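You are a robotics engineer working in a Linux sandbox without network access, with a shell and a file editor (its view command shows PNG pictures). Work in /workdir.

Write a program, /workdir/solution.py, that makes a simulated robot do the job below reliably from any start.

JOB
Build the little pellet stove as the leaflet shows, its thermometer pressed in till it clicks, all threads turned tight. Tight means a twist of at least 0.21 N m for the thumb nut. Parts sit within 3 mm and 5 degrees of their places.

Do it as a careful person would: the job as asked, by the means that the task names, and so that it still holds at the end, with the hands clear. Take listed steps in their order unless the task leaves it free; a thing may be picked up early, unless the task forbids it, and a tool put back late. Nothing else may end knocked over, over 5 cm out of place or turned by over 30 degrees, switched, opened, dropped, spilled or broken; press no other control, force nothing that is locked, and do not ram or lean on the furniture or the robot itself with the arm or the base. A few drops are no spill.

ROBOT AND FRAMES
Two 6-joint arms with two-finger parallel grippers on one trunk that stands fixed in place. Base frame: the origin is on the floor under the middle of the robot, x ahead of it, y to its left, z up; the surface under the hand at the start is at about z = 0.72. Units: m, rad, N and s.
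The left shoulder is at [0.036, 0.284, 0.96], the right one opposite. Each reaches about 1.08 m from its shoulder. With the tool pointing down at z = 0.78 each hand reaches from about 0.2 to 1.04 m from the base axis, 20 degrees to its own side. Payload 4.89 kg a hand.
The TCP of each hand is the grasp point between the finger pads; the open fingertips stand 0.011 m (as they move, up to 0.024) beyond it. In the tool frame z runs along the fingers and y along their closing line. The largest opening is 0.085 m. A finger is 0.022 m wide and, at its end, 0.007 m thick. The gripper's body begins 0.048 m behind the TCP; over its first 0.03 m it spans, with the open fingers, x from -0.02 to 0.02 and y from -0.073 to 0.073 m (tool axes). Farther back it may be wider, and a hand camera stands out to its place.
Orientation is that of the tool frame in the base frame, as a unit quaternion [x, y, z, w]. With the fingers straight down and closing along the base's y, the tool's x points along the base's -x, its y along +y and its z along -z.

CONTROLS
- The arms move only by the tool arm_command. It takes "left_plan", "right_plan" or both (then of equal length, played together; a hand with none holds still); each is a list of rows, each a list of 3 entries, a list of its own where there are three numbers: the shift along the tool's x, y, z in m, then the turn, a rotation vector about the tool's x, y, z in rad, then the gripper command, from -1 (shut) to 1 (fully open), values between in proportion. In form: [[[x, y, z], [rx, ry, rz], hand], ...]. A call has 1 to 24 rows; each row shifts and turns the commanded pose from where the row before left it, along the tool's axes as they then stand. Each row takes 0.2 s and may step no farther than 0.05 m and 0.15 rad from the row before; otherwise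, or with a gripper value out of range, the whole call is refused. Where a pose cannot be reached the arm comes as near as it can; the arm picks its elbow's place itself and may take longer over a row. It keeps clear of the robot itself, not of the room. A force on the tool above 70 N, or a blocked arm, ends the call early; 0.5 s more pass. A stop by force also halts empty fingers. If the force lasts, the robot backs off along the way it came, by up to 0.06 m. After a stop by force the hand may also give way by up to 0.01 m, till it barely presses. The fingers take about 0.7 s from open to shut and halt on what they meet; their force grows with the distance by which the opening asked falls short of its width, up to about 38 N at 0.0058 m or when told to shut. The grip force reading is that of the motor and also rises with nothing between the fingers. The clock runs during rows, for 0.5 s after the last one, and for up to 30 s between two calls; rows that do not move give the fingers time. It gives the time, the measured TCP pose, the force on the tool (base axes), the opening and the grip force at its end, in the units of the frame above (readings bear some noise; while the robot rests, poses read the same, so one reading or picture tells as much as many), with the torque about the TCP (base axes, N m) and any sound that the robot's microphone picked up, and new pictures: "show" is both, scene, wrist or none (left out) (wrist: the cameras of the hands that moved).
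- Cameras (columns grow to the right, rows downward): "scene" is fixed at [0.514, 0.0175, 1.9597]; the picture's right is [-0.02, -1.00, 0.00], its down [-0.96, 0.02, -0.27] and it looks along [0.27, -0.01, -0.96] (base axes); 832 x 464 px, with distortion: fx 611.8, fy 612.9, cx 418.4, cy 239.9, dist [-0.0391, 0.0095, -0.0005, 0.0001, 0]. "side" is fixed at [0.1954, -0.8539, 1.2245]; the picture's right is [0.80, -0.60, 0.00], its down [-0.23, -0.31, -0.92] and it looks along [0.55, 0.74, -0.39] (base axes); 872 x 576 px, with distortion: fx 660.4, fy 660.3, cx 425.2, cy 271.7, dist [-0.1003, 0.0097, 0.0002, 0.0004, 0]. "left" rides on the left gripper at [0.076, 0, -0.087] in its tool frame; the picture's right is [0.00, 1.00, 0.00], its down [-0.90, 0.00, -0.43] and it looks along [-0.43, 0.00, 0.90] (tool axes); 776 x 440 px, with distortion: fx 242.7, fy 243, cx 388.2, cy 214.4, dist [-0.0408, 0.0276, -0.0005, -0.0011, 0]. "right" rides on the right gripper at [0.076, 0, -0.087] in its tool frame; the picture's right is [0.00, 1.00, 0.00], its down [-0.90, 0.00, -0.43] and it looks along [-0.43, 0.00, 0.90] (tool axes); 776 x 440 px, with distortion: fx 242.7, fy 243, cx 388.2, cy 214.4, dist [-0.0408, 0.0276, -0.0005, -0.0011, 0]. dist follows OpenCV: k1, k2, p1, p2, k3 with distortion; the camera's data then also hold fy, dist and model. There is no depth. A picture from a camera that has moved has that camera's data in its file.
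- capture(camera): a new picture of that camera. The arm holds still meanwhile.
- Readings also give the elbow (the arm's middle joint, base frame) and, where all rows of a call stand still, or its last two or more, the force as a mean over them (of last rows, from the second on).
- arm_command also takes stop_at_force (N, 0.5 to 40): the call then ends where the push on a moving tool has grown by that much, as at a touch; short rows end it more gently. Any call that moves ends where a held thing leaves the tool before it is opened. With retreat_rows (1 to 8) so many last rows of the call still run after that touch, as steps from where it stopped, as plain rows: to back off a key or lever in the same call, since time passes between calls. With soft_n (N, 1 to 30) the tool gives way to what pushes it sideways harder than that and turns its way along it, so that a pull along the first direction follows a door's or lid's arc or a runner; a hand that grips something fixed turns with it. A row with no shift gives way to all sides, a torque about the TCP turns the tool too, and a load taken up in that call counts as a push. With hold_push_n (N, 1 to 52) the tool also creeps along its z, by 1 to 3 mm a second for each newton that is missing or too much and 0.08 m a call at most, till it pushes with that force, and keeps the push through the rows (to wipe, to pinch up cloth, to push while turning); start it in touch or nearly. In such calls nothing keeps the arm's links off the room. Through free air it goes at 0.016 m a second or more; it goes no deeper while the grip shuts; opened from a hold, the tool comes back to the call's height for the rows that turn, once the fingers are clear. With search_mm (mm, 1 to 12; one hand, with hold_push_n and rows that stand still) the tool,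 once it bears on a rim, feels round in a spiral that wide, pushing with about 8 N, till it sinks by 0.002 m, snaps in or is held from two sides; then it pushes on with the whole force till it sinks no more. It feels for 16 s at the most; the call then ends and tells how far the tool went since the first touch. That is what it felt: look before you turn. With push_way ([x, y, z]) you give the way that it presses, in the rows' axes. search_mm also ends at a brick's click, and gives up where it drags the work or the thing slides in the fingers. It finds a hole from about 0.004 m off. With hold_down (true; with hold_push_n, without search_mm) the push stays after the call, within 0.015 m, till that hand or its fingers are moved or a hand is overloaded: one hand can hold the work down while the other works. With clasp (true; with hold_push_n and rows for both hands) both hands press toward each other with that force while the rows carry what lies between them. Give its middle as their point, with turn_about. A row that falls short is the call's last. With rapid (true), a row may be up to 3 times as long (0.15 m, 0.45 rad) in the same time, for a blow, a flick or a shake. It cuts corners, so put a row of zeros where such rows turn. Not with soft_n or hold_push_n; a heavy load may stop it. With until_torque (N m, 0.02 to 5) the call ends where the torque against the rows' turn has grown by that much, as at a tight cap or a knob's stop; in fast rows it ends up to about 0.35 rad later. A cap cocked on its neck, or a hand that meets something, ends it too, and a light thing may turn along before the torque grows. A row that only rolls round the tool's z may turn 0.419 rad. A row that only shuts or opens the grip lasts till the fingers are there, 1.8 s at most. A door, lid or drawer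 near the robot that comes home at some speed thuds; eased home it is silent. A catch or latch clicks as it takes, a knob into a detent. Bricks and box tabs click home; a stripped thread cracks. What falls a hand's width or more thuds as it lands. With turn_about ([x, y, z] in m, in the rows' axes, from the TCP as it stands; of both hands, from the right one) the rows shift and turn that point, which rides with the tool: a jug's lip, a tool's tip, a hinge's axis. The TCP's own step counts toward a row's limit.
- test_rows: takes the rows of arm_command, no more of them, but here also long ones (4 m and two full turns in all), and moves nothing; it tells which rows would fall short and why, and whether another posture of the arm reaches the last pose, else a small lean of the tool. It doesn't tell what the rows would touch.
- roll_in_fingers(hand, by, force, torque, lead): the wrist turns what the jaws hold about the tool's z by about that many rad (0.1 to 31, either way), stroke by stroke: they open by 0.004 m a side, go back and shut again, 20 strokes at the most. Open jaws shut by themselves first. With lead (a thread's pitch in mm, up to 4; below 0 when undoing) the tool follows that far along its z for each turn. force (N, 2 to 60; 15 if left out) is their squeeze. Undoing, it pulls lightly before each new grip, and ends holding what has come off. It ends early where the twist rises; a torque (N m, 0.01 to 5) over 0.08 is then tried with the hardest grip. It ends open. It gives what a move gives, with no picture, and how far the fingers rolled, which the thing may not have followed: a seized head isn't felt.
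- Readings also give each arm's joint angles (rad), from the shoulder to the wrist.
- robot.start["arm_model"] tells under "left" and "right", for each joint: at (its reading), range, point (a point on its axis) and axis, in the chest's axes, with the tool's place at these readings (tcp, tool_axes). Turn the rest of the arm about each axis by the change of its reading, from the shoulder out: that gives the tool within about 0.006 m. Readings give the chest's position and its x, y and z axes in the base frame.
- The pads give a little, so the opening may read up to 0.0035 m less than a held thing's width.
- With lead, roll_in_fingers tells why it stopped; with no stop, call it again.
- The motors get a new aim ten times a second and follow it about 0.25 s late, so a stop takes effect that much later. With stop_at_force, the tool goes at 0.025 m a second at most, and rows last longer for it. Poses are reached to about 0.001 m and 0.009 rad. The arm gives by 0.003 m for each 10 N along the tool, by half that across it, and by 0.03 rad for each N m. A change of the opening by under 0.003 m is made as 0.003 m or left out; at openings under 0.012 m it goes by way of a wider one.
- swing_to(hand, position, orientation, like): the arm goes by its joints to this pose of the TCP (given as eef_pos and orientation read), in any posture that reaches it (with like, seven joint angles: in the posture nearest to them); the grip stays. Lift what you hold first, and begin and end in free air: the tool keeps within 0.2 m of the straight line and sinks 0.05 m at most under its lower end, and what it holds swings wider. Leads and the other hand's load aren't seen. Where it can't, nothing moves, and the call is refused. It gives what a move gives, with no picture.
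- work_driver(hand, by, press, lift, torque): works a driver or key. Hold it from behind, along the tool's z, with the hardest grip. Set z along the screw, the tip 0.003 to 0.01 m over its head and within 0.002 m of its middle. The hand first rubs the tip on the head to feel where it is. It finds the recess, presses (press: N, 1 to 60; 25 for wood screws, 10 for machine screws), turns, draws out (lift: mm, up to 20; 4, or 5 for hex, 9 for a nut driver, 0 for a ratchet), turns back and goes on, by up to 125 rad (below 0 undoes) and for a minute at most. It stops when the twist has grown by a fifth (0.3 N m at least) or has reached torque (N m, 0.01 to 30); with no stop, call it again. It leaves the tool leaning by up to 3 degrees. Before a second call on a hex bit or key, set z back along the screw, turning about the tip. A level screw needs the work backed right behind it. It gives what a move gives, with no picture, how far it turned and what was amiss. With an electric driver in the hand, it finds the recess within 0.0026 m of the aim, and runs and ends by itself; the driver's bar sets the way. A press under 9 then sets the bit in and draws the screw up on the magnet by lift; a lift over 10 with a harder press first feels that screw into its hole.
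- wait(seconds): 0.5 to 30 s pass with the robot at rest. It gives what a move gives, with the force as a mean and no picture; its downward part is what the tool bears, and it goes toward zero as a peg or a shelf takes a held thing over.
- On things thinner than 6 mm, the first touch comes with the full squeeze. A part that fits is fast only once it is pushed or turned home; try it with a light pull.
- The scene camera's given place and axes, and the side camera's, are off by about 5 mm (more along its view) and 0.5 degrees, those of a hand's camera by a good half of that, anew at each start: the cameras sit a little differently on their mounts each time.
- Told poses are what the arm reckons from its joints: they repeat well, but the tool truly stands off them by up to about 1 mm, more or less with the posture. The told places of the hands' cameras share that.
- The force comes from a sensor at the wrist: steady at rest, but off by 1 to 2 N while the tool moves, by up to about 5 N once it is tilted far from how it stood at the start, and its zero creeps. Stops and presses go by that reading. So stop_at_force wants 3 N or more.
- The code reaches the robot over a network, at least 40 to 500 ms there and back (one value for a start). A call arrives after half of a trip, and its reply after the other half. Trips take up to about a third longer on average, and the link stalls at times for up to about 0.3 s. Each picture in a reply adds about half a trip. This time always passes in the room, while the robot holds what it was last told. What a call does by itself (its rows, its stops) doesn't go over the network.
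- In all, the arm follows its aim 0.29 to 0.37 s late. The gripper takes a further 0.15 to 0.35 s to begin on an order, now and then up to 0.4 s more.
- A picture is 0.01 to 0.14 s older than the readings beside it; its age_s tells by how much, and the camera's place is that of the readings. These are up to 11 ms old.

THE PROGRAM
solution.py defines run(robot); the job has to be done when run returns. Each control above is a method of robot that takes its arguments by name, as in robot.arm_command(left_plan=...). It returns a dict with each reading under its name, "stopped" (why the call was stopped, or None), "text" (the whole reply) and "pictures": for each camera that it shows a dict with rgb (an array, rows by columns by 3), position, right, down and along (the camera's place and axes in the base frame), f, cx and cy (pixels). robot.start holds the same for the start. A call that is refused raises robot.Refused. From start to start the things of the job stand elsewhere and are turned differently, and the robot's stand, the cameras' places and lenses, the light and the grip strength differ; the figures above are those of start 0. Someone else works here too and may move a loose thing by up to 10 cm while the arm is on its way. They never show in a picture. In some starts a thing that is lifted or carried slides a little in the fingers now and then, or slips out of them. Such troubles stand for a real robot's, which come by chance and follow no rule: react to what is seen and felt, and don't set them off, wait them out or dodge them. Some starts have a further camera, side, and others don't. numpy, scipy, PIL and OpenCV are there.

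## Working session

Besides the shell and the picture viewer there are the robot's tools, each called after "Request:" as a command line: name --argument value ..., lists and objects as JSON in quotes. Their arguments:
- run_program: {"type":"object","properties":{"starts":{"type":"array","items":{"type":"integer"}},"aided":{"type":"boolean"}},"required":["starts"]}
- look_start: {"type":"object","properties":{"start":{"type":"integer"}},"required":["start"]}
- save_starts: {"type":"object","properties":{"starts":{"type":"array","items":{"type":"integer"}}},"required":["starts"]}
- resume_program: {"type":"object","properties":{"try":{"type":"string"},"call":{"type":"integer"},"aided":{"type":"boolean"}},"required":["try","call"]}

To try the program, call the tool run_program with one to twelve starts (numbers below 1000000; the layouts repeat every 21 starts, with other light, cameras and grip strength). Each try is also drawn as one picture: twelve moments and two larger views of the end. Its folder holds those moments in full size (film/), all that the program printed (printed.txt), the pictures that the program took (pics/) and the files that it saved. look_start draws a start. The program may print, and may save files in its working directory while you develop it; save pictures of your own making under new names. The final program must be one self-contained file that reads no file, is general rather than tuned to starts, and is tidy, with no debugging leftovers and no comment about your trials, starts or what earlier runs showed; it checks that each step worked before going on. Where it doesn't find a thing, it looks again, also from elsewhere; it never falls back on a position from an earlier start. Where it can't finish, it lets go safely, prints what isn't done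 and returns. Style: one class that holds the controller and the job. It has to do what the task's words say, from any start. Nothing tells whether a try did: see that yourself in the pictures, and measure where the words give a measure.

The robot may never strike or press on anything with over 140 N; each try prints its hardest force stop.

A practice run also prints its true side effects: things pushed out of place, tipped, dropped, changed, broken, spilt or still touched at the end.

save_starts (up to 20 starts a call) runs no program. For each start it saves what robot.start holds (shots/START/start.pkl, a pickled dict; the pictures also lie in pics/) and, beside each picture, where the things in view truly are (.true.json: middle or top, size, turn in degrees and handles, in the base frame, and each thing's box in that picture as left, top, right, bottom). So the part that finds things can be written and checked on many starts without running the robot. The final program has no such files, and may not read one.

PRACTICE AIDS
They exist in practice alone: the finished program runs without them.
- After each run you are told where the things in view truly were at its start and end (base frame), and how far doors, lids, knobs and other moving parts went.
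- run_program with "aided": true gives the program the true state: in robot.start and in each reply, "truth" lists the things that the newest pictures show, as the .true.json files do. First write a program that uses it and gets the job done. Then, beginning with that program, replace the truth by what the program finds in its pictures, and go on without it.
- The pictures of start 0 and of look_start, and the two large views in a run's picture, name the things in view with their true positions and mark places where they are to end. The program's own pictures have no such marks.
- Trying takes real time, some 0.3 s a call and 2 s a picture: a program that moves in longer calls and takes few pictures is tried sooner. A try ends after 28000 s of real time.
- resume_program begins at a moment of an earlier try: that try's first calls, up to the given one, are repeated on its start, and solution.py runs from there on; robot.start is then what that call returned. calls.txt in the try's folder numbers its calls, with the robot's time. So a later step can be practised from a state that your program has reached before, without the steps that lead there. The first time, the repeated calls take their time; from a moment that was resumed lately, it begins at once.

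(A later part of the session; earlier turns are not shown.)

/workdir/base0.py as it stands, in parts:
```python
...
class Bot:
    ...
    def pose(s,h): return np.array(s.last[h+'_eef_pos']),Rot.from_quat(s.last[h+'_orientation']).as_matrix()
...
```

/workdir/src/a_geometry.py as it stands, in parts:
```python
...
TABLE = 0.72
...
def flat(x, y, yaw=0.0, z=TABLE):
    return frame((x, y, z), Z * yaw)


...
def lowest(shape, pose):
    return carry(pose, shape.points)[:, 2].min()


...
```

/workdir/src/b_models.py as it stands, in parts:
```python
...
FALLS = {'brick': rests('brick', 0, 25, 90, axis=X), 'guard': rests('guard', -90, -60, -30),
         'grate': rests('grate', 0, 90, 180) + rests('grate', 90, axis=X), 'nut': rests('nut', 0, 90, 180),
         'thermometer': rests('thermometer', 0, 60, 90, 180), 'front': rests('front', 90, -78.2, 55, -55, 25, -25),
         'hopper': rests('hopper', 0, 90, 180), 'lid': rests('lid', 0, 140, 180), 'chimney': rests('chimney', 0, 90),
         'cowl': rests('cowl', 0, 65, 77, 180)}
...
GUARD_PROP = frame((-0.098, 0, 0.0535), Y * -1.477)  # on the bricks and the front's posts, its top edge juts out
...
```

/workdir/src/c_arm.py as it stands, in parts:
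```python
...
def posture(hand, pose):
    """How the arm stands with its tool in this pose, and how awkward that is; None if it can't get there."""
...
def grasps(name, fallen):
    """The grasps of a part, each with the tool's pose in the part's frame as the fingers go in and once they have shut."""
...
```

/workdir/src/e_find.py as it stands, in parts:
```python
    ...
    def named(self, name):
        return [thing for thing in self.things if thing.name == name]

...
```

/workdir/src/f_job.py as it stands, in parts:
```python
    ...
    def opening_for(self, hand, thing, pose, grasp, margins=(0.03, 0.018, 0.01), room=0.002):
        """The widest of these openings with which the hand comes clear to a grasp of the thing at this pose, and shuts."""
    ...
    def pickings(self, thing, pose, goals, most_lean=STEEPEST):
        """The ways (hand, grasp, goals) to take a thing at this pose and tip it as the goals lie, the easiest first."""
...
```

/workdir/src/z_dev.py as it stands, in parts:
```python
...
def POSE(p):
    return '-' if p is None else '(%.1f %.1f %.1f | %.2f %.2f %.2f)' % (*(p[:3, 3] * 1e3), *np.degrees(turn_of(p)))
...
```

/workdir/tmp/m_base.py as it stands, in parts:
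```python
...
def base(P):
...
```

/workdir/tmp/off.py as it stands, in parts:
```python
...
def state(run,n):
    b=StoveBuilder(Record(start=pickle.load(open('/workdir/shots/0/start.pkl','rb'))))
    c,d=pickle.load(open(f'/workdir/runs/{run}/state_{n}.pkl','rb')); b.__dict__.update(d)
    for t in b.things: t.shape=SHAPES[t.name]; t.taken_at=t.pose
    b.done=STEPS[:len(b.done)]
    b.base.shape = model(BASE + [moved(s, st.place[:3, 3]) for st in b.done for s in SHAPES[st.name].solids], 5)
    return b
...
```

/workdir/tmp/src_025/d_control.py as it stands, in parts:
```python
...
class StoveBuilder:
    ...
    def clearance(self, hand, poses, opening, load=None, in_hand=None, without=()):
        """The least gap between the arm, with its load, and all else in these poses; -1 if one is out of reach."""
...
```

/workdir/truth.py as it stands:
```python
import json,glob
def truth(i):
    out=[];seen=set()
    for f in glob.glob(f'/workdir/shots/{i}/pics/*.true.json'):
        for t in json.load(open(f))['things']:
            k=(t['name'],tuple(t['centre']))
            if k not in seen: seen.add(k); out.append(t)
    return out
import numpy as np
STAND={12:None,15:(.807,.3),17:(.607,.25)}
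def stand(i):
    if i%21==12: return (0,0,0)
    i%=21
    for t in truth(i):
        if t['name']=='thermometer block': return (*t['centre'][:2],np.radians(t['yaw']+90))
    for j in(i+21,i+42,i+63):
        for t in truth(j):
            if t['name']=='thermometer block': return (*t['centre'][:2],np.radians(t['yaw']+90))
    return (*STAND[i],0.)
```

```bash
cd /workdir; cat src/f_job.py
```

```text
    # ------------------------------------------------------------ planning

    def opening_for(self, hand, thing, pose, grasp, margins=(0.03, 0.018, 0.01), room=0.002):
        """The widest of these openings with which the hand comes clear to a grasp of the thing at this pose, and shuts."""
        tool, room = pose @ grasp.pose, min(room, grasp.room)
        way = [tool @ frame(Z * -back) for back in np.linspace(0, BACK, 4)] + [shifted(tool, Z * LIFT)]
        gap = partial(self.clearance, hand, without=[thing])
        for opening in np.minimum(WIDEST, grasp.width + np.array((0.015,) if grasp.skew else margins)):
            if gap(way, opening) > room and all(gap([tool], width) > room / 2 for width in np.arange(grasp.width, opening, 0.008)):
                return opening
        return None

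    def pickings(self, thing, pose, goals, most_lean=STEEPEST):
        """The ways (hand, grasp, goals) to take a thing at this pose and tip it as the goals lie, the easiest first."""
        options, goals = grasps(thing.name, bool(has_fallen(pose))), np.array(goals)
        tools = pose @ np.array([grasp.pose for grasp in options])
        slopes = -np.array([grasp.held[:3, 2] for grasp in options]) @ goals[:, 2, :3].T
        leans = np.arccos(np.clip([-tools[:, 2, 2], slopes.max(1)], -1, 1))
        crowding = np.zeros(len(options))
        for (shape, place), side in product(self.scenery(thing), (1, -1)):
            if apart(place, pose) < 0.1 + size(shape.high):
                fingers = tools @ np.array([(0, side * (grasp.width / 2 + 0.015), 0.018, 1) for grasp in options])[..., None]
                crowding += 15 * (0.025 - distance(shape, carry(inverse(place), fingers[:, :3, 0]))).clip(0, 0.02)
        ways = [(options[k].cost + 3 * leans[:, k].max() + crowding[k] + arm.strain + 0.3 * bearing(hand, pose[:3, 3])[1], hand, k)
                for hand, k in product(SIDES, np.flatnonzero(leans.max(0) < most_lean + 0.09)) if (arm := posture(hand, tools[k]))]
        for _, hand, k in sorted(ways):
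            arm = arm_balls(hand, tools[k])
            if np.min(distance(thing.shape, carry(inverse(pose), arm[:, :3])) - arm[:, 3]) > 0.003:
                yield hand, options[k], goals[slopes[k] > slopes[k].max() - 0.005]

    def plan(self, thing, goals, pose=None, most_lean=STEEPEST, above=0.04, look_ahead=False):
        """A hand, a grasp and one of the goals, such that the thing can be taken and put there; None if there is none."""
        pose = thing.pose if pose is None else pose
        for hand, grasp, fitting in self.pickings(thing, pose, goals, most_lean):
            arms = [(posture(hand, shifted(goal @ grasp.held, Z * above)), goal) for goal in fitting]
            ends = [goal for arm, goal in sorted((a for a in arms if a[0] and a[0].strain < 0.4), key=lambda a: a[0].strain)]
            opening = ends and self.opening_for(hand, thing, pose, grasp)
            holding = Record(pose=grasp.held, width=grasp.width, room=grasp.room, skew=0)
            for goal in ends if opening else ():
                if look_ahead or self.opening_for(hand, thing, goal, holding, (RELEASE,), 0.0005):
                    return Record(hand=hand, grasp=grasp, opening=opening, goal=goal)
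        return None

    def can_tip(self, thing, pose, rest):
        """Whether a hand can take the thing at this pose in such a way that it may be set down as rest says."""
        return any(self.opening_for(hand, thing, pose, grasp)
                   for hand, grasp, _ in islice(self.pickings(thing, pose, self.alike(thing.name, rest)), 150))

    @staticmethod
    def alike(name, pose):
        """The poses in which the part looks just as in this one."""
        sides = LIKE_SIDES.get(name, 1)
        return [pose @ frame(turn=Z * 2 * np.pi * k / sides) for k in range(sides)]

    # ------------------------------------------------------------ handling

    def take(self, thing, make_plan):
        """Grips a thing as make_plan says, following it if it has been moved. Gives the plan; None if there is none."""
        self.errand, balked = None, 0
        for _ in range(8):
            if not thing.known:
                self.search(thing)
            plan, expected = make_plan(), thing.pose
            if not plan:
                return None
            LOG('take', thing.name, plan.hand, 'lean', round(np.degrees(lean_of(thing.pose @ plan.grasp.pose))), 'skew', round(np.degrees(plan.grasp.skew)), 'width', plan.grasp.width, 'open', round(plan.opening, 3)) #D
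            self.use(plan.hand)
            self.opening[self.hand] = plan.opening
            before = thing.pose @ plan.grasp.pose @ frame(Z * -BACK)
            views = self.look_across(before) if thing.name in ('guard', 'nut') else []
            self.travel(before)
            views.append(self.look())
            if not self.find_near(thing, views[-1]):
                thing.known = False
                continue
            if len(views) > 1:
                pose, sureness = self.rate(thing, views, thing.pose)
                LOG('  both', round(sureness, 2), POSE(pose), TRUE(thing.name, pose)) #D
                thing.pose = pose if sureness > 0.45 else thing.pose
            if (apart(thing.pose, expected) < 0.012 and angle_between(thing.pose, expected) < 0.12
                    and self.opening_for(self.hand, thing, thing.pose, plan.grasp, [plan.opening - plan.grasp.width], 0.001)):
                if self.close_on(thing, plan.grasp, balked < 2):
                    return plan
                balked += 1
                thing.known = balked % 3 > 0
        raise RuntimeError(f'the {thing.name} could not be gripped')

    def is_between_fingers(self, thing):
        pose, share = fit([self.look()], thing.shape, thing.pose, (0.01, 0.01, 0.001, 0, 0, 0.03), self.scenery(thing),
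                          (10, 5, 2.5, 1.5))
        LOG('  last look', round(share, 2), POSE(inverse(thing.pose) @ pose)) #D
        return share > 0.33 and apart(pose, thing.pose) < 0.004

    def close_on(self, thing, grasp, look_first):
        """Goes in to the grasp and closes the fingers with their full force. If the thing isn't there, backs out again."""
        opening, tool = self.opening[self.hand], thing.pose @ grasp.pose
        self.move(tool @ frame(Z * -0.04))
        if not self.move(tool, 0.005, stop_at_force=8) and (not look_first or self.is_between_fingers(thing)):
            self.set_fingers(grasp.width - 0.007 if grasp.width > 0.02 else 0.0)
            slide = carry(inverse(self.tool), tool[:3, 3]) * (1, 0, 1)
            if grasp.skew:
                LOG('  jammed', self.width, self.force) #D
                self.move(shifted(self.tool, Z * 0.1 * grasp.skew), 0.004)
            LOG('  width', self.width, POSE(inverse(tool) @ self.tool)) #D
            if abs(self.width - grasp.width) < 0.0028:
                self.load, self.in_hand, self.held_width = thing, frame(slide) @ inverse(grasp.held), self.width
                thing.taken_at = thing.pose
                return True
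            self.set_fingers(opening)
        LOG('  backing out', self.reply['stopped']) #D
        self.move(tool @ frame(Z * -BACK))
        return False

    def lift(self, height=LIFT):
        in_slot = self.load.name in PLATE_PLACES and tilt_of(self.load.pose) < 0.2
        self.move(shifted(self.tool, (self.load.pose[:3, 2] if in_slot else Z) * height), 0.006)

    def check_hold(self, view):
        """Finds how the load truly sits between the fingers: about as it did before, unless it has clearly slid."""
        load, pivot = self.load, self.tool @ frame(Z * (fingertip(self.width) - 0.008))
        fits = [fit([view], load.shape, load.pose, (shift, 0.0004, shift, 0.002, turn, 0.002), (), reaches, pivot=pivot)
                for shift, turn, reaches in ((0.0006, 0.004, (3, 2, 1.5)), (0.004, 0.06, (9, 5, 3, 2, 1.5)))]
        pose, share = fits[fits[1][1] > fits[0][1] + 0.05]
        LOG('  hold', *(f'{s:.2f} ' + POSE(inverse(pivot) @ p @ inverse(load.pose) @ pivot) for p, s in fits), 'F', self.force) #D
        if share > 0.3:
            turned = read_needle(view, pose) if load.name == 'thermometer' else pose
            load.pose = turned if angle_between(turned, pose) < 0.3 else pose
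            self.in_hand = inverse(self.tool) @ load.pose

    def back_off(self):
        self.move(drawn_in(self.hand, self.tool @ frame(Z * -BACK)))

    def put_down(self, goal):
        """Sets the load down. Unless it then stands upright, it has to be found anew."""
        thing = self.load
        self.travel(shifted(goal, Z * 0.03) @ inverse(self.in_hand))
        self.check_hold(self.look())
        self.move(shifted(goal, Z * 0.004) @ inverse(self.in_hand), 0.005, stop_at_force=6)
        self.move(shifted(goal, Z * -0.004) @ inverse(self.in_hand), CREEPING, stop_at_force=4)
        self.release(self.held_width + 0.012)
        thing.pose = thing.taken_at = goal
        self.back_off()
        thing.known = not has_fallen(goal) and self.find_near(thing, self.look())

    def free_spots(self, thing, rest, keep_clear=()):
        """Poses for a thing that lies as rest says on the bare table, off the other things and the lanes in keep_clear.

        Roomy ones come first, and of those the nearest. A part that has fallen is also brought well within reach.
        """
        def remoteness(spot):
            radius = min(bearing(hand, spot)[1] for hand in SIDES)
            return size(spot - thing.pose[:3, 3]) + 3 * fallen * max(0, radius - 0.62)

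        fallen = has_fallen(thing.pose)
        pitch, border = (0.04, 0.07) if fallen else (0.02, 0.04)
        spots = carry(self.table, [(x, y, 0) for x in np.arange(-0.36, 0.2, pitch) for y in np.arange(-0.56, 0.57, pitch)])
        turns = np.radians([0, 30, -30, 60, -60, 90, -90, 120, -120, 150, -150, 180]) + yaw_of(thing.pose)
        outlines = [(turn, footprint(thing.shape, [flat(0, 0, turn) @ rest], 0))
                    for turn in turns[:1 if thing.name in ROUND and not has_fallen(rest) else None]]
        for margin in (0.06, 0.035, 0.018)[not fallen:]:
            taken = [footprint(shape, [pose], margin) for shape, pose in self.scenery(thing)]
            taken += [footprint(shape, poses, margin + 0.01) for shape, poses in keep_clear]
            for spot, (turn, outline) in product(sorted(spots, key=remoteness), outlines):
                own = outline + spot[:2].astype(np.float32)
                corners = carry(inverse(self.table), np.insert(own[:, 0], 2, TABLE, 1))[:, :2]
                if np.all(abs(corners) < np.subtract(TABLE_HALF, border)) and not any(overlap(own, other) for other in taken):
                    yield flat(*spot[:2], turn) @ rest

    def transfer(self, thing, make_plan):
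        plan = self.take(thing, make_plan)
        if not plan:
            raise RuntimeError(f'the {thing.name} is out of reach')
        LOG('park', thing.name, POSE(plan.goal), 'tilt', round(np.degrees(tilt_of(plan.goal))), 'lean', round(np.degrees(lean_of(plan.goal @ plan.grasp.held)))) #D
        self.lift()
        self.put_down(plan.goal)

    def park(self, thing, is_handy, keep_clear=()):
        """Moves a part to a free spot from which it can be fitted, or a fallen one at least a stage toward that."""
        stages = STAGES[thing.name]

        def leads_on(better, pose):
            return is_handy(pose) or any(self.can_tip(thing, pose, rest) for rest in better)

        def make_plan():
            for stage, rest in enumerate(stages if has_fallen(thing.pose) else stages[:1]):
                if self.can_tip(thing, thing.pose, rest):
                    spots = islice(self.free_spots(thing, rest, keep_clear), 200 if has_fallen(rest) else 1500)
                    for pose in islice(filter(partial(leads_on, stages[:stage]), spots), 20):
                        if plan := self.plan(thing, self.alike(thing.name, pose)):
                            return plan
            return None

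        self.transfer(thing, make_plan)

    def make_handy(self, thing, is_handy, keep_clear=()):
        """Brings a part where it can be taken for its step. Thermometer and guard don't stand on the bare table."""
        if thing.name == 'thermometer':
            self.stow(thing)
        elif thing.name != 'guard':
            self.park(thing, is_handy, keep_clear)
        elif has_fallen(thing.pose):
            self.transfer(thing, lambda: self.plan(thing, [self.base.pose @ GUARD_PROP]))
        else:
            self.draw_rack(thing, is_handy)

    def draw_rack(self, guard, is_handy):
        """Grips the guard askew, as the arm is too short to grip it squarely, and draws its rack a little nearer by it."""
        rack = self.named('rack')[0]

        def make_plan():
            way = unit((shoulder(self.hands_for(guard.pose[:3, 3])[0]) - guard.pose[:3, 3]) * (1, 1, 0))
            moves = product(np.arange(0.015, 0.041, 0.005), np.radians([0, 10, -10, 20, -20]))
            for length, turn in sorted(moves, key=lambda move: move[0] + 0.05 * abs(move[1])):
                motion = frame(rack.pose[:3, 3] + way * length, Z * turn) @ frame(-rack.pose[:3, 3])
                plan = is_handy(shifted(motion @ guard.pose, way * -0.005))
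                for skew in np.radians([3, -3, 6, -6, 9, -9, 12, -12, 15, -15]) if plan else ():
                    askew = plan.grasp.pose @ frame(turn=X * skew)
                    grasp = Record(**{**vars(plan.grasp), 'pose': askew, 'held': askew})
                    opening = self.opening_for(plan.hand, guard, guard.pose, grasp, (0.018,))
                    if opening:
                        LOG('  draw rack', length, turn, skew) #D
                        return Record(hand=plan.hand, grasp=grasp, opening=opening, motion=motion,
                                      end=motion @ guard.pose @ plan.grasp.pose)
            return None

        plan = self.take(guard, make_plan)
        if not plan:
            raise RuntimeError('the guard is out of reach')
        before = self.load.pose
        self.move(plan.end, 0.002)
        self.release(plan.opening)
        guard.pose = before
        for thing in self.things:
            if thing is rack or (thing.name in PLATE_PLACES and not on_table(thing.shape, thing.pose)):
                thing.pose = plan.motion @ thing.pose
        self.back_off()

    # ------------------------------------------------------------ the base

    def is_handy(self, thing, base_pose, pose):
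        """Whether a part at this pose can be taken upright and brought to its places on a base at that pose."""
        goals = [self.alike(thing.name, base_pose @ step.place) for step in STEPS if step.name == thing.name]
        return all(self.plan(thing, each, pose, 0.0, look_ahead=True) for each in goals)

    def work_place(self):
        """The place nearest to the base's own where upright hands reach every seat, and the parts in the way there."""
        home, options = self.base.pose, []
        loose = [t for t in self.things if t is not self.base]
        takers = {t.name: {hand for hand in SIDES if all(bearing(hand, o.pose[:3, 3])[1] < 1.08 for o in self.named(t.name))}
                  for t in loose}
        for length, angle in product(np.arange(0, 0.3, 0.015), np.radians(np.arange(-20, 21, 5))):
            pose = home @ frame((-length * np.cos(angle), length * np.sin(angle), 0))
            cost = length + 0.05 * abs(angle)
            for step in STEPS:
                tool = pose @ step.place @ frame(Z * (step.above + SHAPES[step.name].high[2]))
                hands = {hand for hand in SIDES if (arm := posture(hand, tool @ DOWN)) and arm.elbow > 0.45}
                cost += 0 if hands & takers[step.name] else 0.15 if hands else 1
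            blockers = []
            for thing in loose if length else ():
                fixed = thing.name in ('stand', 'rack', 'hood') or not on_table(thing.shape, thing.pose)
                if overlap(footprint(self.base.shape, [home, pose], 0.008 if fixed else 0.025), footprint(thing.shape, [thing.pose], 0)):
                    cost += 9 if fixed else 0.2 if thing.name == 'thermometer' else 0.06
                    blockers.append(thing)
            options.append((cost, pose, blockers))
        cost, pose, blockers = min(options, key=lambda option: option[0])
        LOG('work place', round(cost, 2), POSE(pose), [t.name for t in blockers]) #D
        return pose, blockers

    def draw_near(self):
        """Draws the base toward the robot if some seat is beyond the reach of an upright hand."""
        goal, blockers = self.work_place()
        if apart(goal, self.base.pose) < 0.005:
            return
        for thing in blockers:
            self.make_handy(thing, partial(self.is_handy, thing, goal), [(self.base.shape, [self.base.pose, goal])])
        plan = self.take(self.base, lambda: self.plan(self.base, [goal], most_lean=0.3, look_ahead=True))
        if not plan:
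            raise RuntimeError('the base is out of reach')
        self.move(goal @ inverse(self.in_hand), 0.006)
        LOG('  dragged', self.force, self.reply['stopped']) #D
        self.release(plan.opening)
        self.base.pose = ground_of(self.base.pose)
        self.back_off()
        self.find_base()
        self.calibrate()

    def push_back(self):
        """Pushes the stove back to where the base stood, with the shut fingers on the front edge of its plate."""
        for _ in range(6):
            way = carry(inverse(self.base.pose), self.home[:3, 3])[:2]
            if way[0] < 0.012:
                break
            offset = np.clip(-0.14 * way[1] / way[0], -0.03, 0.03)
            tips = frame((-0.147, offset, 0.0235), Y * -0.6) @ DOWN @ frame((0.011, 0, -fingertip(0.0)))
            stop = self.base.pose @ frame((*way * min(1, 0.09 / way[0]), 0))
            start, end = self.base.pose @ frame(X * -0.015) @ tips, stop @ frame(X * 0.006) @ tips
            hands = [h for h in self.hands_for(end[:3, 3]) if posture(h, end) and self.clearance(h, [start], 0.0) > 0.004]
            if not hands:
                raise RuntimeError('no hand gets behind the stove to push it back')
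            self.use(hands[0])
            self.set_fingers(0.0)
            self.travel(start @ frame(Z * -0.04))
            self.move(start, 0.005, stop_at_force=8)
            self.move(end, 0.005)
            LOG('  pushed', self.force, self.reply['stopped'], POSE(inverse(end) @ self.tool)) #D
            self.base.pose = ground_of(self.tool @ inverse(tips))
            self.move(shifted(self.tool, -0.02 * self.base.pose[:3, 0]), 0.005)
            self.back_off()
            self.find_base()
        LOG('back', POSE(inverse(self.home) @ self.base.pose)) #D
        if apart(self.base.pose, self.home) > 0.04:
            raise RuntimeError('the stove is not back in its place')
```

```bash
cd /workdir; cat src/g_seat.py; cat src/z_dev.py; cat tmp/z1.py; cat tmp/t2.py; cat tmp/off.py; cat lg.sh
```

```text
    # ------------------------------------------------------------ the steps

    def host_of(self, step):
        """What the step's part goes on: the stove as far as it is built, or the thermometer's stand."""
        return self.named('stand')[0] if step.on == 'stand' else self.base

    def seat_of(self, step):
        return self.host_of(step).pose @ step.place

    def over_seat(self, step, height):
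        """The tool's pose that has the load this high over its seat."""
        return self.seat_of(step) @ frame(Z * height) @ self.turn @ inverse(self.in_hand)

    def misfit(self, step, pose):
        """How far a pose is from the step's seat: the shift and the angle."""
        seat = self.seat_of(step)
        angle = (np.arccos(min(1.0, pose[:3, 2] @ seat[:3, 2])) if step.name in ROUND
                 else min(angle_between(pose, each) for each in self.alike(step.name, seat)))
        return carry(inverse(seat), pose[:3, 3]), angle

    def goals_of(self, step):
        """The poses in which the step's part may be let go. On the hood, the thermometer's dial is to face the front."""
        seat = shifted(self.seat_of(step), Z * step.drop)
        return [seat] if (step.name, step.on) == ('thermometer', 'hood') else self.alike(step.name, seat)

    def measure(self, step, views):
        """Brings the host's pose up to date by the very part that the step's part sits on. Tells how well that shows."""
        host = self.host_of(step)
        shape, pose = SHAPES[step.on], host.pose @ PLACES[step.on]
        others = self.scenery(host) + [(SHAPES[s.name], self.seat_of(s)) for s in self.done if s.name != step.on]
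        if max(visible_edges(view, shape, pose, others).part for view in views) < 0.1:
            return 1.0
        found, share = fit(views, shape, pose, (0.001, 0.001, 0, 0, 0, 0.005 * (step.on not in ROUND)), others)
        LOG('  parent', step.on, round(share, 2), POSE(inverse(pose) @ found)) #D
        if share > 0.35:
            host.pose = found @ inverse(PLACES[step.on])
        return share

    def fetch(self, step):
        """Takes a part for the step, by way of a handier spot if need be."""
        def make_plan(thing):
            if has_fallen(thing.pose) and step.on != 'stand' and step.name not in PLATE_PLACES:
                return None
            return self.plan(thing, self.goals_of(step), most_lean=step.most_lean, above=step.above)

        def effort(thing):
            if not thing.known or thing.pose[2, 3] > TABLE + 0.02 or has_fallen(thing.pose):
                return -9
            plan = make_plan(thing)
            return plan.grasp.cost + 3 * lean_of(plan.grasp.pose) - plan.opening if plan else 9

        def is_handy(pose):
            most_lean = 0.9 if has_fallen(pose) and step.name in ('front', 'thermometer') else 0.55 * (step.name == 'guard')
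            return self.plan(thing, self.goals_of(step), pose, most_lean, step.above)

        loose = self.named(step.name)
        thing = min(loose, key=effort) if len(loose) > 1 else loose[0]
        for _ in range(6):
            if not thing.known:
                self.search(thing)
            if step.name in BULKY and (plan := make_plan(thing)):
                self.measure(step, [self.find_base([plan.hand])])
            if plan := self.take(thing, partial(make_plan, thing)):
                self.errand, self.turn = step, step.lean @ frame(turn=Z * yaw_of(inverse(self.seat_of(step)) @ plan.goal))
                return self.lift(LIFT if on_table(thing.shape, thing.pose) else step.above)
            (self.park if step.on == 'stand' else self.make_handy)(thing, is_handy)
        raise RuntimeError(f'the {step.name} can not be brought to its place')

    def height_over(self, step):
        return self.misfit(step, self.load.pose)[0][2]

    def lower(self, step, force):
        """Lowers the load till it is in place or bears with this force."""
        beyond = -step.drop if step.drop else 0.003 + 0.0003 * force - step.short
        self.move(shifted(self.tool, -Z * (self.height_over(step) + beyond)), 0.0015, stop_at_force=force)
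        LOG('  lowered', 'F', self.force, 'M', self.moment, self.misfit(step, self.load.pose)[0] * 1e3) #D

    def push_down(self, force, **options):
        self.stand(hold_push_n=force, push_way=(-Z @ self.tool[:3, :3]).tolist(), **options)

    def approach(self, step):
        """Carries the load over its seat, following the host if it has been moved."""
        for _ in range(3):
            seat = self.seat_of(step)
            self.travel(self.over_seat(step, step.above))
            view = self.look()
            self.check_hold(view)
            if step.name in BULKY or (self.measure(step, [view]) > 0.2 and apart(seat, self.seat_of(step)) < 0.003):
                return
            if not self.find_near(self.host_of(step), view):
                break
        raise RuntimeError(f'the {step.on} does not show where it should be')

    def feel(self):
        """Gives a function that tells how force and moment have changed from what they are now, at rest."""
        self.nudge()
        force, moment = self.force, self.moment
        return lambda: (self.force - force, self.moment - moment)

    def probe(self, step, level):
        """Feels the load down to this height, a millimetre at a time. Where it touches, it tries a little to one side."""
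        untried = [np.array((x, y, 0)) for x, y in product(range(-3, 4), repeat=2) if 0 < np.hypot(x, y) <= 3]
        here, change = np.zeros(3), self.feel()
        while untried and self.height_over(step) > level:
            self.nudge(-Z * MM)
            force, moment = change()
            LOG('    probe', here, self.misfit(step, self.load.pose)[0] * 1e3, force, np.cross(Z, moment)) #D
            if force[2] > 1.5 or size(moment) > 0.1:
                away = np.cross(moment, Z) / max(0.1, size(moment))
                away *= -1 if force @ away < -0.6 - force[2] / 2 else 1
                there = untried.pop(np.argmin([size(o) + 0.5 * size(o - here) - (o - here) @ away for o in untried]))
                self.nudge(Z * 2 * MM, (there - here) * MM)
                here = there

    def rub_in(self, step):
        """Lets the load bear lightly and rubs it to and fro, lane by lane, till it has sunk past its rims."""
        along, aside = self.seat_of(step)[:3, :2].T * MM
        change = self.feel()
        for lane in (0, 0, 1, -2, 3, -4, 5, -6, 3):
            while change()[0][2] < 2.5:
                if self.height_over(step) < step.narrows:
                    return
                self.nudge(-Z * MM)
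                LOG('    probe', np.array([0, lane, 0]), self.misfit(step, self.load.pose)[0] * 1e3, change()[0], np.cross(Z, change()[1])) #D
            self.nudge(aside * lane, *[along] * 3, *[-along] * 6, *[along] * 3)
            LOG('  rubbed', lane, self.misfit(step, self.load.pose)[0] * 1e3, *change()) #D

    def set_snug(self, step):
        """Slides the load over to the side that it is to rest against."""
        way, change = self.seat_of(step)[:3, :3] @ step.snug, self.feel()
        for _ in range(4):
            self.nudge(way * MM)
            LOG('    snug', self.misfit(step, self.load.pose)[0] * 1e3, *change()) #D
            if change()[1] @ np.cross(Z, way) > 0.07:
                break

    def insert(self, step):
        """Brings the load to its seat by sight and into it by feel."""
        for _ in range(3):
            self.move(self.over_seat(step, step.depth + 0.008), 0.005, stop_at_force=6)
            view = self.look()
            self.check_hold(view)
            if step.name not in BULKY:
                self.measure(step, [view])
            self.settle(self.over_seat(step, step.depth + 0.003) @ self.in_hand)
            if step.name == 'hood':
                self.probe(step, step.depth - 0.0035)
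                self.rub_in(step)
            elif step.name not in ROUND:
                self.probe(step, step.narrows)
            if step.snug.any() and self.height_over(step) < step.depth - 0.002:
                self.move(shifted(self.tool, Z * min(0, step.short + 0.002 - self.height_over(step))), 0.0015, stop_at_force=4)
                self.set_snug(step)
            for force in (4, step.push):
                self.lower(step, force)
                if step.name in ROUND and self.height_over(step) > max(step.depth - 0.003, step.short + 0.002):
                    self.push_down(step.push, search_mm=3)
                    LOG('  searched', 'F', self.force, self.misfit(step, self.load.pose)[0] * 1e3) #D
                if self.height_over(step) < step.short + 0.002:
                    break
            self.check_hold(self.look())
            shift, angle = self.misfit(step, self.load.pose)
            LOG('  before release', shift * 1e3, round(np.degrees(angle), 1)) #D
            if size(shift[:2]) < 0.0045 and shift[2] < step.short + (0.002 if step.drop else 0.003) and angle < 0.07:
                return
            self.move(shifted(self.tool, Z * (step.depth + 0.008 - shift[2])), 0.003)
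        raise RuntimeError(f'the {step.name} does not go into its place')

    def screw_down(self, step):
        """Turns the nut down its stud till it is tight."""
        nut, self.load = self.load, None
        for _ in range(5):
            self.note(self.robot.roll_in_fingers(hand=self.hand, by=31, force=15, torque=NUT_TORQUE, lead=NUT_PITCH))
            nut.pose = self.tool @ self.in_hand
            LOG('  rolled', self.reply['fingers rolled'], self.misfit(step, nut.pose)[0] * 1e3) #D
            height, tight = self.misfit(step, nut.pose)[0][2], 'rose to the torque' in self.reply['text']
            if tight or height < -0.004:
                break
        self.release(self.held_width + RELEASE)
        self.back_off()
        if not tight or abs(height) > 0.004:
            raise RuntimeError('the nut does not come tight on the hood')
        nut.pose = self.seat_of(step)

    def click_home(self, step, thermometer):
        """Presses the thermometer in with the shut fingertips, ever harder, till it clicks."""
        dial = carry(self.seat_of(step), Z * thermometer.shape.high[2])
        tips = [(hand, frame(dial + Z * 0.025, Z * heading) @ frame(turn=Y * lean) @ DOWN @ frame(Z * -fingertip(0.0)))
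                for lean in (0, 0.15, 0.3) for hand in self.hands_for(dial) for heading in np.arange(12) * np.pi / 6]
        hand, pose = next(((hand, pose) for hand, pose in tips if (arm := posture(hand, pose)) and arm.strain < 0.12
                           and self.clearance(hand, [pose], 0.0) > 0.01), (None, None))
        if hand is None:
            raise RuntimeError('no hand gets over the thermometer')
        self.use(hand)
        self.set_fingers(0.0)
        self.travel(pose)
        self.move(shifted(pose, Z * -0.025), 0.0015, stop_at_force=4)
        clicked = False
        for force in (15, 25, 35, 44, 52):
            self.push_down(force, rows=8)
            height = carry(self.tool, Z * fingertip(0.0))[2] - dial[2]
            LOG('  pressed', force, round(height * 1e3, 1), self.force, [l for l in self.reply['text'].splitlines() if 'heard' in l]) #D
            clicked = any(sound in self.reply['text'] for sound in ('snap', 'click')) or height < 0.001
            if clicked:
                break
        self.move(shifted(self.tool, Z * 0.03), 0.005)
        self.back_off()
        self.set_fingers(WIDEST)
        if not clicked:
            raise RuntimeError('the thermometer does not click home')
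        thermometer.pose = self.seat_of(step)

    def check_seat(self, thing, step):
        """Looks from two sides whether the part sits in its place. If so, it counts as part of the stove from now on."""
        views = [self.look()]
        views += self.look_across(self.tool)
        self.measure(step, views)
        seat, others, turns = self.seat_of(step), self.scenery(thing), step.name not in ROUND
        start = min(self.alike(step.name, seat), key=partial(angle_between, thing.pose))
        sway = 0.04 if step.name in PLATE_PLACES else 0.002
        _, in_place = fit(views, thing.shape, start, (0.0007, 0.0007, 0.0003, 0.002, sway, 0.005 * turns), others, (4, 2, 1.5))
        pose, share = fit(views, thing.shape, start, (0.004, 0.004, 0.005, 0.08, 0.08, 0.04 * turns), others, (14, 8, 4, 2.5, 1.5))
        shift, angle = self.misfit(step, pose)
        LOG('  seat', step.name, round(in_place, 2), round(share, 2), shift * 1e3, round(np.degrees(angle), 1), TRUE(step.name, pose)) #D
        astray = share > in_place + 0.1 and (size(shift[:2]) > 0.0035 or shift[2] > 0.003)
        if astray or max(in_place, share) < 0.35:
            thing.pose, thing.known = pose, share > 0.4
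            raise RuntimeError(f'the {step.name} does not sit right')
        self.things = [t for t in self.things if t is not thing]
        self.done.append(step)
        self.base.shape = model(self.base.shape.solids + [moved(s, step.place[:3, 3]) for s in thing.shape.solids], 5)

    def bring(self, step):
        """Puts a part where the step says, and gives it."""
        if not self.load:
            self.fetch(step)
        thing = self.load
        self.approach(step)
        self.insert(step)
        if step.name == 'nut':
            self.screw_down(step)
        else:
            self.release(self.held_width + RELEASE)
            thing.pose = shifted(thing.pose, Z * -step.drop)
            self.back_off()
        return thing

    def stow(self, thermometer):
        """Puts the thermometer into its stand, since it would topple on the bare table."""
        if size(self.misfit(STOW_THERMOMETER, thermometer.pose)[0]) < 0.005:
            raise RuntimeError('the thermometer is out of reach in its stand')
        self.persist(self.bring, STOW_THERMOMETER)
        thermometer.known = self.find_near(thermometer, self.look())

    def install(self, step):
        thing = self.bring(step)
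        if step.name == 'thermometer':
            self.click_home(step, thing)
        self.check_seat(thing, step)

    # ------------------------------------------------------------ the whole job

    def recover(self, step=None):
        """Gets the hand clear after a setback and sets down its load, unless that can't stand and its step is to be tried again."""
        thing = self.load
        if not thing:
            self.set_fingers(max(self.width, self.opening[self.hand]))
        elif thing is self.base:
            self.release(self.held_width + 0.02)
            self.back_off()
        else:
            self.lift()
            if step is not self.errand or thing.name not in ('thermometer', *PLATE_PLACES):
                spots = (spot for rest in STAGES[thing.name] for spot in islice(self.free_spots(thing, rest), 300))
                poses = (pose for spot in spots for pose in self.alike(thing.name, spot)
                         if tilt_of(pose @ inverse(self.in_hand) @ DOWN) < STEEPEST
                         and self.clearance(self.hand, [pose @ inverse(self.in_hand)], self.width + 0.012, without=[thing]) > 0.001)
                goal = next(poses, None)
                if goal is None:
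                    raise RuntimeError(f'there is no room to set the {thing.name} down')
                self.put_down(goal)

    def persist(self, action, *arguments):
        """Tries an action up to five times, and gets clear after each setback."""
        for attempts_left in range(4, -1, -1):
            try:
                if attempts_left < 4:
                    self.recover(*arguments)
                return action(*arguments)
            except (RuntimeError, self.robot.Refused) as setback:
                LOG('SETBACK', setback); SAVE(self, 'setback') #D
                if not attempts_left:
                    raise
                print(f'{setback}; trying again')

    def work(self):
        try:
            self.persist(self.survey)
            SAVE(self, 'survey') #D
            self.persist(self.draw_near)
            SAVE(self, 'near') #D
            for step in STEPS[len(self.done):]:
                self.persist(self.install, step)
                SAVE(self, f'step {len(self.done) - 1} {step.name}') #D
            self.persist(self.push_back)
            LOG('tilts', [(t['name'], t['tilt']) for t in DEV.truth if t['tilt']]) #D
            print('The stove is built.')
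        except (RuntimeError, self.robot.Refused) as failure:
            left = [step.name for step in STEPS[len(self.done):]] or ['pushing the stove back']
            print(f'Stopped because {failure}. Not done: {", ".join(left)}.')
        for action in (self.recover, self.rest):
            try:
                action()
            except (RuntimeError, self.robot.Refused) as failure:
                print(f'While getting clear: {failure}.')


def run(robot):
    StoveBuilder(robot).work()


import pickle, time, os, json
np.set_printoptions(precision=3, suppress=True, linewidth=200)
DEV = Record(robot=None, calls=0, truth=[], t0=time.time(), log=None)
NAMES = {'fire brick': 'brick', 'flame guard': 'guard', 'stove front': 'front', 'fire grate': 'grate', 'stove hood': 'hood', 'chimney pipe': 'chimney', 'rain cowl': 'cowl', 'pellet hopper': 'hopper', 'hopper lid': 'lid', 'thumb nut': 'nut', 'stove thermometer': 'thermometer', 'thermometer block': 'stand'}
def LOG(*a):
    if DEV.log is None: DEV.log = open('log.txt', 'a', buffering=1)
    print(f'[{DEV.calls}]', *a, file=DEV.log)
def POSE(p):
    return '-' if p is None else '(%.1f %.1f %.1f | %.2f %.2f %.2f)' % (*(p[:3, 3] * 1e3), *np.degrees(turn_of(p)))
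def TRUE(name, pose):
    c = [t for t in DEV.truth if NAMES.get(t['name']) == name]
    if not c or pose is None: return ''
    sh = SHAPES[name]; mid = carry(pose, (sh.low + sh.high) / 2 + Z * 0.005 * (name == 'cowl'))
    t = min(c, key=lambda t: size(mid - t['centre']))
    return 'err %s tilt %s yaw %s' % (((mid - t['centre']) * 1e3).round(1), t['tilt'], t['yaw'])
class Counting:
    def __init__(s, r): s.r = r; s.Refused = r.Refused; s.start = r.start; DEV.truth = r.start.get('truth', [])
    def __getattr__(s, n):
        f = getattr(s.r, n)
        def g(**k):
            DEV.calls += 1; out = f(**k); DEV.truth = out.get('truth') or DEV.truth
            if n != 'capture' and (out.get('stopped') or 'sound' in out.get('text', '').lower() or n != 'arm_command'):
                LOG('   *', n, {a: b for a, b in k.items() if 'plan' not in a}, out.get('stopped'), [l for l in out['text'].splitlines() if not l.startswith(('left_', 'right_', 'chest', 'time'))][:4])
            return out
        return g
def SNAP(b, camera, view):
    os.makedirs('snaps', exist_ok=True); name = f'snaps/{DEV.calls:04d}'
    cv2.imwrite(name + '.png', (view.image - 12)[..., ::-1].clip(0, 255).astype('u1'))
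    pickle.dump(dict(view={k: v for k, v in vars(view).items() if k not in ('image', 'hands')}, camera=camera, hand=b.hand, tools=b.tools, width=b.width, done=len(b.done), in_hand=b.in_hand,
                     things=[(t.name, t.pose, t.known, t is b.load) for t in b.things], truth=DEV.truth, table=b.table), open(name + '.pkl', 'wb'))
def SAVE(b, tag):
    d = {k: v for k, v in b.__dict__.items() if k not in ('robot', 'reply', 'survey', 'draw_near')}
    pickle.dump((DEV.calls, d), open(f'state_{DEV.calls}.pkl', 'wb')); LOG('== checkpoint', tag, 't', b.reply['time'], 'real', round(time.time() - DEV.t0))
def LOAD(robot, path):
    b = StoveBuilder(Counting(robot)); DEV.calls, d = pickle.load(open(path, 'rb')); b.__dict__.update(d); b.note(robot.start)
    for t in b.things: t.shape = SHAPES[t.name]; t.taken_at = getattr(t, 'taken_at', t.pose)
    if b.home is not None: b.survey = lambda: None
    if b.done: b.draw_near = lambda: None
    b.done = STEPS[:len(b.done)]
    if b.base: b.base.shape = model(BASE + [moved(s, st.place[:3, 3]) for st in b.done for s in SHAPES[st.name].solids], 5)
    return b
def run(robot):
    StoveBuilder(Counting(robot)).work()
exec(open('/workdir/tmp/off.py').read())
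import sys
rng=np.random.default_rng(int(sys.argv[1]))
IDX={s.name:k for k,s in reversed(list(enumerate(STEPS)))}
def settle(name,goal):
    t=np.degrees(tilt_of(goal)); g=flat(*middle_of(SHAPES[name],goal)[:2],np.arctan2(goal[1,2],goal[0,2]))
    if name=='front' and t<80: return g@FALLS[name][0]
    if name in('lid','brick') and 5<t<70: return flat(*g[:2,3],yaw_of(goal))
    return goal
for name in sys.argv[3:]:
  for ri,rest in enumerate(FALLS[name]):
    if not has_fallen(rest): continue
    res=[]
    for trial in range(int(sys.argv[2])):
        run,n=('025_start137',{'brick':86,'guard':233,'grate':266}.get(name,338))
        b=state(run,n); thing=b.named(name)[0]; chain=[]
        while True:
            P=flat(*thing.pose[:2,3]+rng.uniform(-.15,.1,2),rng.uniform(-np.pi,np.pi))@rest
            own=footprint(thing.shape,[P],0.003)
            if not any(overlap(own,footprint(s,[p],0)) for s,p in b.scenery(thing)) and np.all(abs(carry(inverse(b.table),P[:3,3])[:2])<(.36,.56)): break
        thing.pose=P
        if name in('nut','brick'): b.things=[t for t in b.things if t.name!=name or t is thing]
        def take(th,mk):
            p=mk()
            if p: chain.append('%s%d/%d%s'%(p.hand[0],np.degrees(lean_of(th.pose@p.grasp.pose)),np.degrees(lean_of(p.goal@p.grasp.held)),'s' if p.grasp.skew else ''))
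            return p
        def transfer(th,mk):
            p=take(th,mk)
            if not p: raise RuntimeError('reach')
            th.pose=settle(name,p.goal); chain.append('>%d'%np.degrees(tilt_of(th.pose)))
        def stow(th):
            b.fetch(STOW_THERMOMETER); th.pose=b.seat_of(STOW_THERMOMETER); chain.append('stow')
        b.take,b.transfer,b.stow=take,transfer,stow; b.lift=lambda *a:None; b.measure=lambda *a:None; b.find_base=lambda *a:None
        t0=time.time()
        try: b.fetch(STEPS[IDX[name]]); ok='ok'
        except RuntimeError as e: ok='FAIL '+str(e)[-14:]
        r=min(bearing(h,P[:3,3])[1] for h in SIDES); top=np.degrees(np.arctan2(P[1,2],P[0,2]))
        print(name,round(np.degrees(tilt_of(rest))),'r %.2f top %d'%(r,top),ok,' '.join(chain),'%.0fs'%(time.time()-t0),flush=True)
import sys,glob,pickle,time; sys.path.insert(0,'/workdir')
exec(''.join(open(f).read() for f in sorted(glob.glob('/workdir/src/[a-y]*.py')))+open('/workdir/src/z_dev.py').read())
from truth import *
def LOG(*a): pass
def tpose(t):
    k=NAMES[t['name']]; sh=SHAPES[k]; P=flat(*t['centre'][:2],np.radians(t['yaw']+90),t['centre'][2])@frame(turn=Y*-np.radians(t['tilt']))
    mid=(sh.low+sh.high)/2
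    if k=='cowl': mid=np.array([0,0,.0225])
    return k,P@frame(-mid)
def world(i):
    b=StoveBuilder(Record(start=pickle.load(open(f'/workdir/shots/{i}/start.pkl','rb'))))
    s=stand(i)
    if i%21==12: home=flat(.58,-.6,np.radians(-46))
    else: home=flat(*s)@frame((.1265,-.17,0))
    b.base=b.add('base',home); b.base.seated=True; b.table=b.home=home
    b.add('stand',home@frame((-.1265,.17,0)))
    T={}
    for j in (i,i+21,i+42,i+63):
        for t in truth(j):
            if t['name'] in NAMES and NAMES[t['name']]!='stand' and not any(n==t['name'] and size(np.subtract(c,t['centre']))<.012 for n,c in T): T[t['name'],tuple(t['centre'])]=t
    for t in T.values():
        k,P=tpose(t); b.add(k,P if k in PLATE_PLACES else ground_of(P))
    if b.named('guard'): b.add('rack',ground_of(b.named('guard')[0].pose@inverse(PLATE_PLACES['guard'])))
    for hand in SIDES:
        poses = (b.rest_pose(hand, heading * SIDES[hand]) for heading in np.arange(-0.3, -1.2, -0.15))
        b.rests[hand] = next((p for p in poses if b.clearance(hand, [p], WIDEST) > 0.035), b.rests[hand])
    return b
def state(run,n):
    b=StoveBuilder(Record(start=pickle.load(open('/workdir/shots/0/start.pkl','rb'))))
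    c,d=pickle.load(open(f'/workdir/runs/{run}/state_{n}.pkl','rb')); b.__dict__.update(d)
    for t in b.things: t.shape=SHAPES[t.name]; t.taken_at=t.pose
    b.done=STEPS[:len(b.done)]
    b.base.shape = model(BASE + [moved(s, st.place[:3, 3]) for st in b.done for s in SHAPES[st.name].solids], 5)
    return b
def snap(run,n):
    d=pickle.load(open(f'/workdir/runs/{run}/snaps/{n:04d}.pkl','rb'))
    b=StoveBuilder(Record(start=pickle.load(open('/workdir/shots/0/start.pkl','rb'))))
    b.hand,b.tools,b.width,b.in_hand,b.table=d['hand'],d['tools'],d['width'],d['in_hand'],d['table']; b.done=STEPS[:d['done']]
    for name,pose,known,held in d['things']:
        t=b.add(name,pose); t.known=known
        if held: b.load=t
        if name=='base': b.base=t; t.shape=model(BASE + [moved(s, st.place[:3, 3]) for st in b.done for s in SHAPES[st.name].solids], 5)
    v=Record(**d['view']); v.image=cv2.imread(f'/workdir/runs/{run}/snaps/{n:04d}.png')[...,::-1].astype('f4')+12.5
    v.hands=[(gripper(round(min(WIDEST,b.width),3)),b.tools[h]) for h in ([b.hand] if d['camera'] in SIDES else SIDES)]
    b.mounts[d['camera']]=v.mount; DEV.truth=d['truth']
    return b,v
#!/bin/bash
# lg.sh RUN [from-call] [to-call]; V=1 verbose
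awk -v f=${2:-0} -v t=${3:-99999} '{n=substr($1,2)+0; if (n>=f && n<=t) print}' runs/$1/log.txt | { if [ -z "$V" ]; then grep -vE "    probe|    snug|last look|  width|miss |\* arm_command \{'stop_at_force': (4|10|18|25)\}|\* arm_command \{'hold_push|\* roll_in"; else cat; fi; } | sed -e "s/the force on the tool changed by as much as was asked.*/force/" -e 's/ | -\?0.00 -\?0.00 / | /g' -e 's/ tilt 0//' -e 's/; the commanded.*//' | cut -c1-${W:-170}
```

```bash
cd /workdir; cat > tmp/t3.py <<'EOF'
exec(open('/workdir/tmp/off.py').read())
b=state('025_start137',233); thing=b.named('guard')[0]
print(POSE(b.base.pose),POSE(thing.pose), [t.name for t in b.things], len(b.done))
for yaw in (0,1,2,3):
    thing.pose=flat(.5,-.1,yaw)@FALLS['guard'][0]
    goal=b.base.pose@GUARD_PROP
    print('yaw',yaw,'lowest',lowest(thing.shape,thing.pose)-TABLE)
    gs=grasps('guard',True); print(len(gs), sum(g.width>.05 for g in gs))
    for hand,g,fit_ in islice(b.pickings(thing,thing.pose,[goal]),6):
        tool=thing.pose@g.pose
        print(hand,g.width,POSE(tool),'open',b.opening_for(hand,thing,thing.pose,g),[round(b.clearance(hand,[tool],w,without=[thing])*1e3,2) for w in (.052,.06,.068,.082)], 'goal',[round(b.clearance(hand,[goal@g.held],w,without=[thing])*1e3,2) for w in (.052,.061)], posture(hand,goal@g.held) is not None)
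EOF
./py tmp/t3.py
```

```text
(735.5 64.0 720.0 | 0.00 0.00 0.28) (993.2 -279.5 726.0 | -0.19 -3.15 -6.93) ['base', 'hood', 'rack', 'grate', 'hopper', 'nut', 'nut', 'stand', 'lid', 'thermometer', 'cowl', 'chimney', 'guard', 'front'] 4
yaw 0 lowest 0.0
488 10
right 0.052000000000000005 (500.0 -100.0 741.2 | -127.28 127.28 0.00) open 0.082 [np.float64(0.4), np.float64(2.08), np.float64(4.14), np.float64(8.81)] goal [np.float64(-0.25), np.float64(1.24)] True
left 0.052000000000000005 (500.0 -100.0 741.2 | 127.28 127.28 -0.00) open 0.082 [np.float64(0.4), np.float64(2.08), np.float64(4.14), np.float64(8.81)] goal [np.float64(-0.25), np.float64(1.24)] True
right 0.052000000000000005 (500.0 -100.0 741.2 | 127.28 127.28 -0.00) open 0.082 [np.float64(0.4), np.float64(2.08), np.float64(4.14), np.float64(8.81)] goal [np.float64(-0.25), np.float64(1.24)] True
right 0.052000000000000005 (500.0 -65.0 741.2 | -127.28 127.28 0.00) open 0.082 [np.float64(0.4), np.float64(2.08), np.float64(4.14), np.float64(8.81)] goal [np.float64(-0.25), np.float64(1.24)] True
right 0.052000000000000005 (500.0 -135.0 741.2 | -127.28 127.28 0.00) open 0.082 [np.float64(0.4), np.float64(2.08), np.float64(4.14), np.float64(8.81)] goal [np.float64(-0.25), np.float64(1.24)] True
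left 0.052000000000000005 (500.0 -100.0 741.2 | -127.28 127.28 0.00) open 0.082 [np.float64(0.4), np.float64(2.08), np.float64(4.14), np.float64(8.81)] goal [np.float64(-0.25), np.float64(1.24)] True
yaw 1 lowest 0.0
488 10
left 0.052000000000000005 (500.0 -100.0 741.2 | 50.68 172.72 -0.00) open 0.082 [np.float64(0.4), np.float64(2.08), np.float64(4.14), np.float64(8.81)] goal [np.float64(-0.25), np.float64(1.24)] True
right 0.052000000000000005 (500.0 -100.0 741.2 | 50.68 172.72 -0.00) open 0.082 [np.float64(0.4), np.float64(2.08), np.float64(4.14), np.float64(8.81)] goal [np.float64(-0.25), np.float64(1.24)] True
right 0.052000000000000005 (500.0 -100.0 741.2 | 172.72 -50.68 -0.00) open 0.082 [np.float64(0.4), np.float64(2.08), np.float64(4.14), np.float64(8.81)] goal [np.float64(-0.25), np.float64(1.24)] True
left 0.052000000000000005 (529.5 -118.9 741.2 | 50.68 172.72 -0.00) open 0.082 [np.float64(0.4), np.float64(2.08), np.float64(4.14), np.float64(8.81)] goal [np.float64(-0.25), np.float64(1.24)] True
left 0.052000000000000005 (470.5 -81.1 741.2 | 50.68 172.72 -0.00) open 0.082 [np.float64(0.4), np.float64(2.08), np.float64(4.14), np.float64(8.81)] goal [np.float64(-0.25), np.float64(1.24)] True
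right 0.052000000000000005 (529.5 -118.9 741.2 | 50.68 172.72 -0.00) open 0.082 [np.float64(0.4), np.float64(2.08), np.float64(4.14), np.float64(8.81)] goal [np.float64(-0.25), np.float64(1.24)] True
yaw 2 lowest 0.0
488 10
right 0.052000000000000005 (500.0 -100.0 741.2 | -38.33 175.87 -0.00) open 0.082 [np.float64(0.4), np.float64(2.08), np.float64(4.14), np.float64(8.81)] goal [np.float64(-0.25), np.float64(1.24)] True
left 0.052000000000000005 (500.0 -100.0 741.2 | -38.33 175.87 -0.00) open 0.082 [np.float64(0.4), np.float64(2.08), np.float64(4.14), np.float64(8.81)] goal [np.float64(-0.25), np.float64(1.24)] True
right 0.052000000000000005 (531.8 -85.4 741.2 | -38.33 175.87 -0.00) open 0.082 [np.float64(0.4), np.float64(2.08), np.float64(4.14), np.float64(8.81)] goal [np.float64(-0.25), np.float64(1.24)] True
right 0.052000000000000005 (468.2 -114.6 741.2 | -38.33 175.87 -0.00) open 0.082 [np.float64(0.4), np.float64(2.08), np.float64(4.14), np.float64(8.81)] goal [np.float64(-0.25), np.float64(1.24)] True
left 0.052000000000000005 (500.0 -100.0 741.2 | 175.87 38.33 -0.00) open 0.082 [np.float64(0.4), np.float64(2.08), np.float64(4.14), np.float64(8.81)] goal [np.float64(-0.25), np.float64(1.24)] True
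left 0.052000000000000005 (531.8 -85.4 741.2 | -38.33 175.87 -0.00) open 0.082 [np.float64(0.4), np.float64(2.08), np.float64(4.14), np.float64(8.81)] goal [np.float64(-0.25), np.float64(1.24)] True
yaw 3 lowest 0.0
488 10
right 0.052000000000000005 (500.0 -100.0 741.2 | -117.96 135.96 0.00) open 0.082 [np.float64(0.4), np.float64(2.08), np.float64(4.14), np.float64(8.81)] goal [np.float64(-0.25), np.float64(1.24)] True
left 0.052000000000000005 (500.0 -100.0 741.2 | 135.96 117.96 -0.00) open 0.082 [np.float64(0.4), np.float64(2.08), np.float64(4.14), np.float64(8.81)] goal [np.float64(-0.25), np.float64(1.24)] True
right 0.052000000000000005 (500.0 -100.0 741.2 | 135.96 117.96 -0.00) open 0.082 [np.float64(0.4), np.float64(2.08), np.float64(4.14), np.float64(8.81)] goal [np.float64(-0.25), np.float64(1.24)] True
right 0.052000000000000005 (504.9 -65.4 741.2 | -117.96 135.96 0.00) open 0.082 [np.float64(0.4), np.float64(2.08), np.float64(4.14), np.float64(8.21)] goal [np.float64(-0.25), np.float64(1.24)] True
right 0.052000000000000005 (495.1 -134.6 741.2 | -117.96 135.96 0.00) open 0.082 [np.float64(0.4), np.float64(2.08), np.float64(4.14), np.float64(8.81)] goal [np.float64(-0.25), np.float64(1.24)] True
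left 0.052000000000000005 (500.0 -100.0 741.2 | -117.96 135.96 0.00) open 0.082 [np.float64(0.4), np.float64(2.08), np.float64(4.14), np.float64(8.81)] goal [np.float64(-0.25), np.float64(1.24)] True
```

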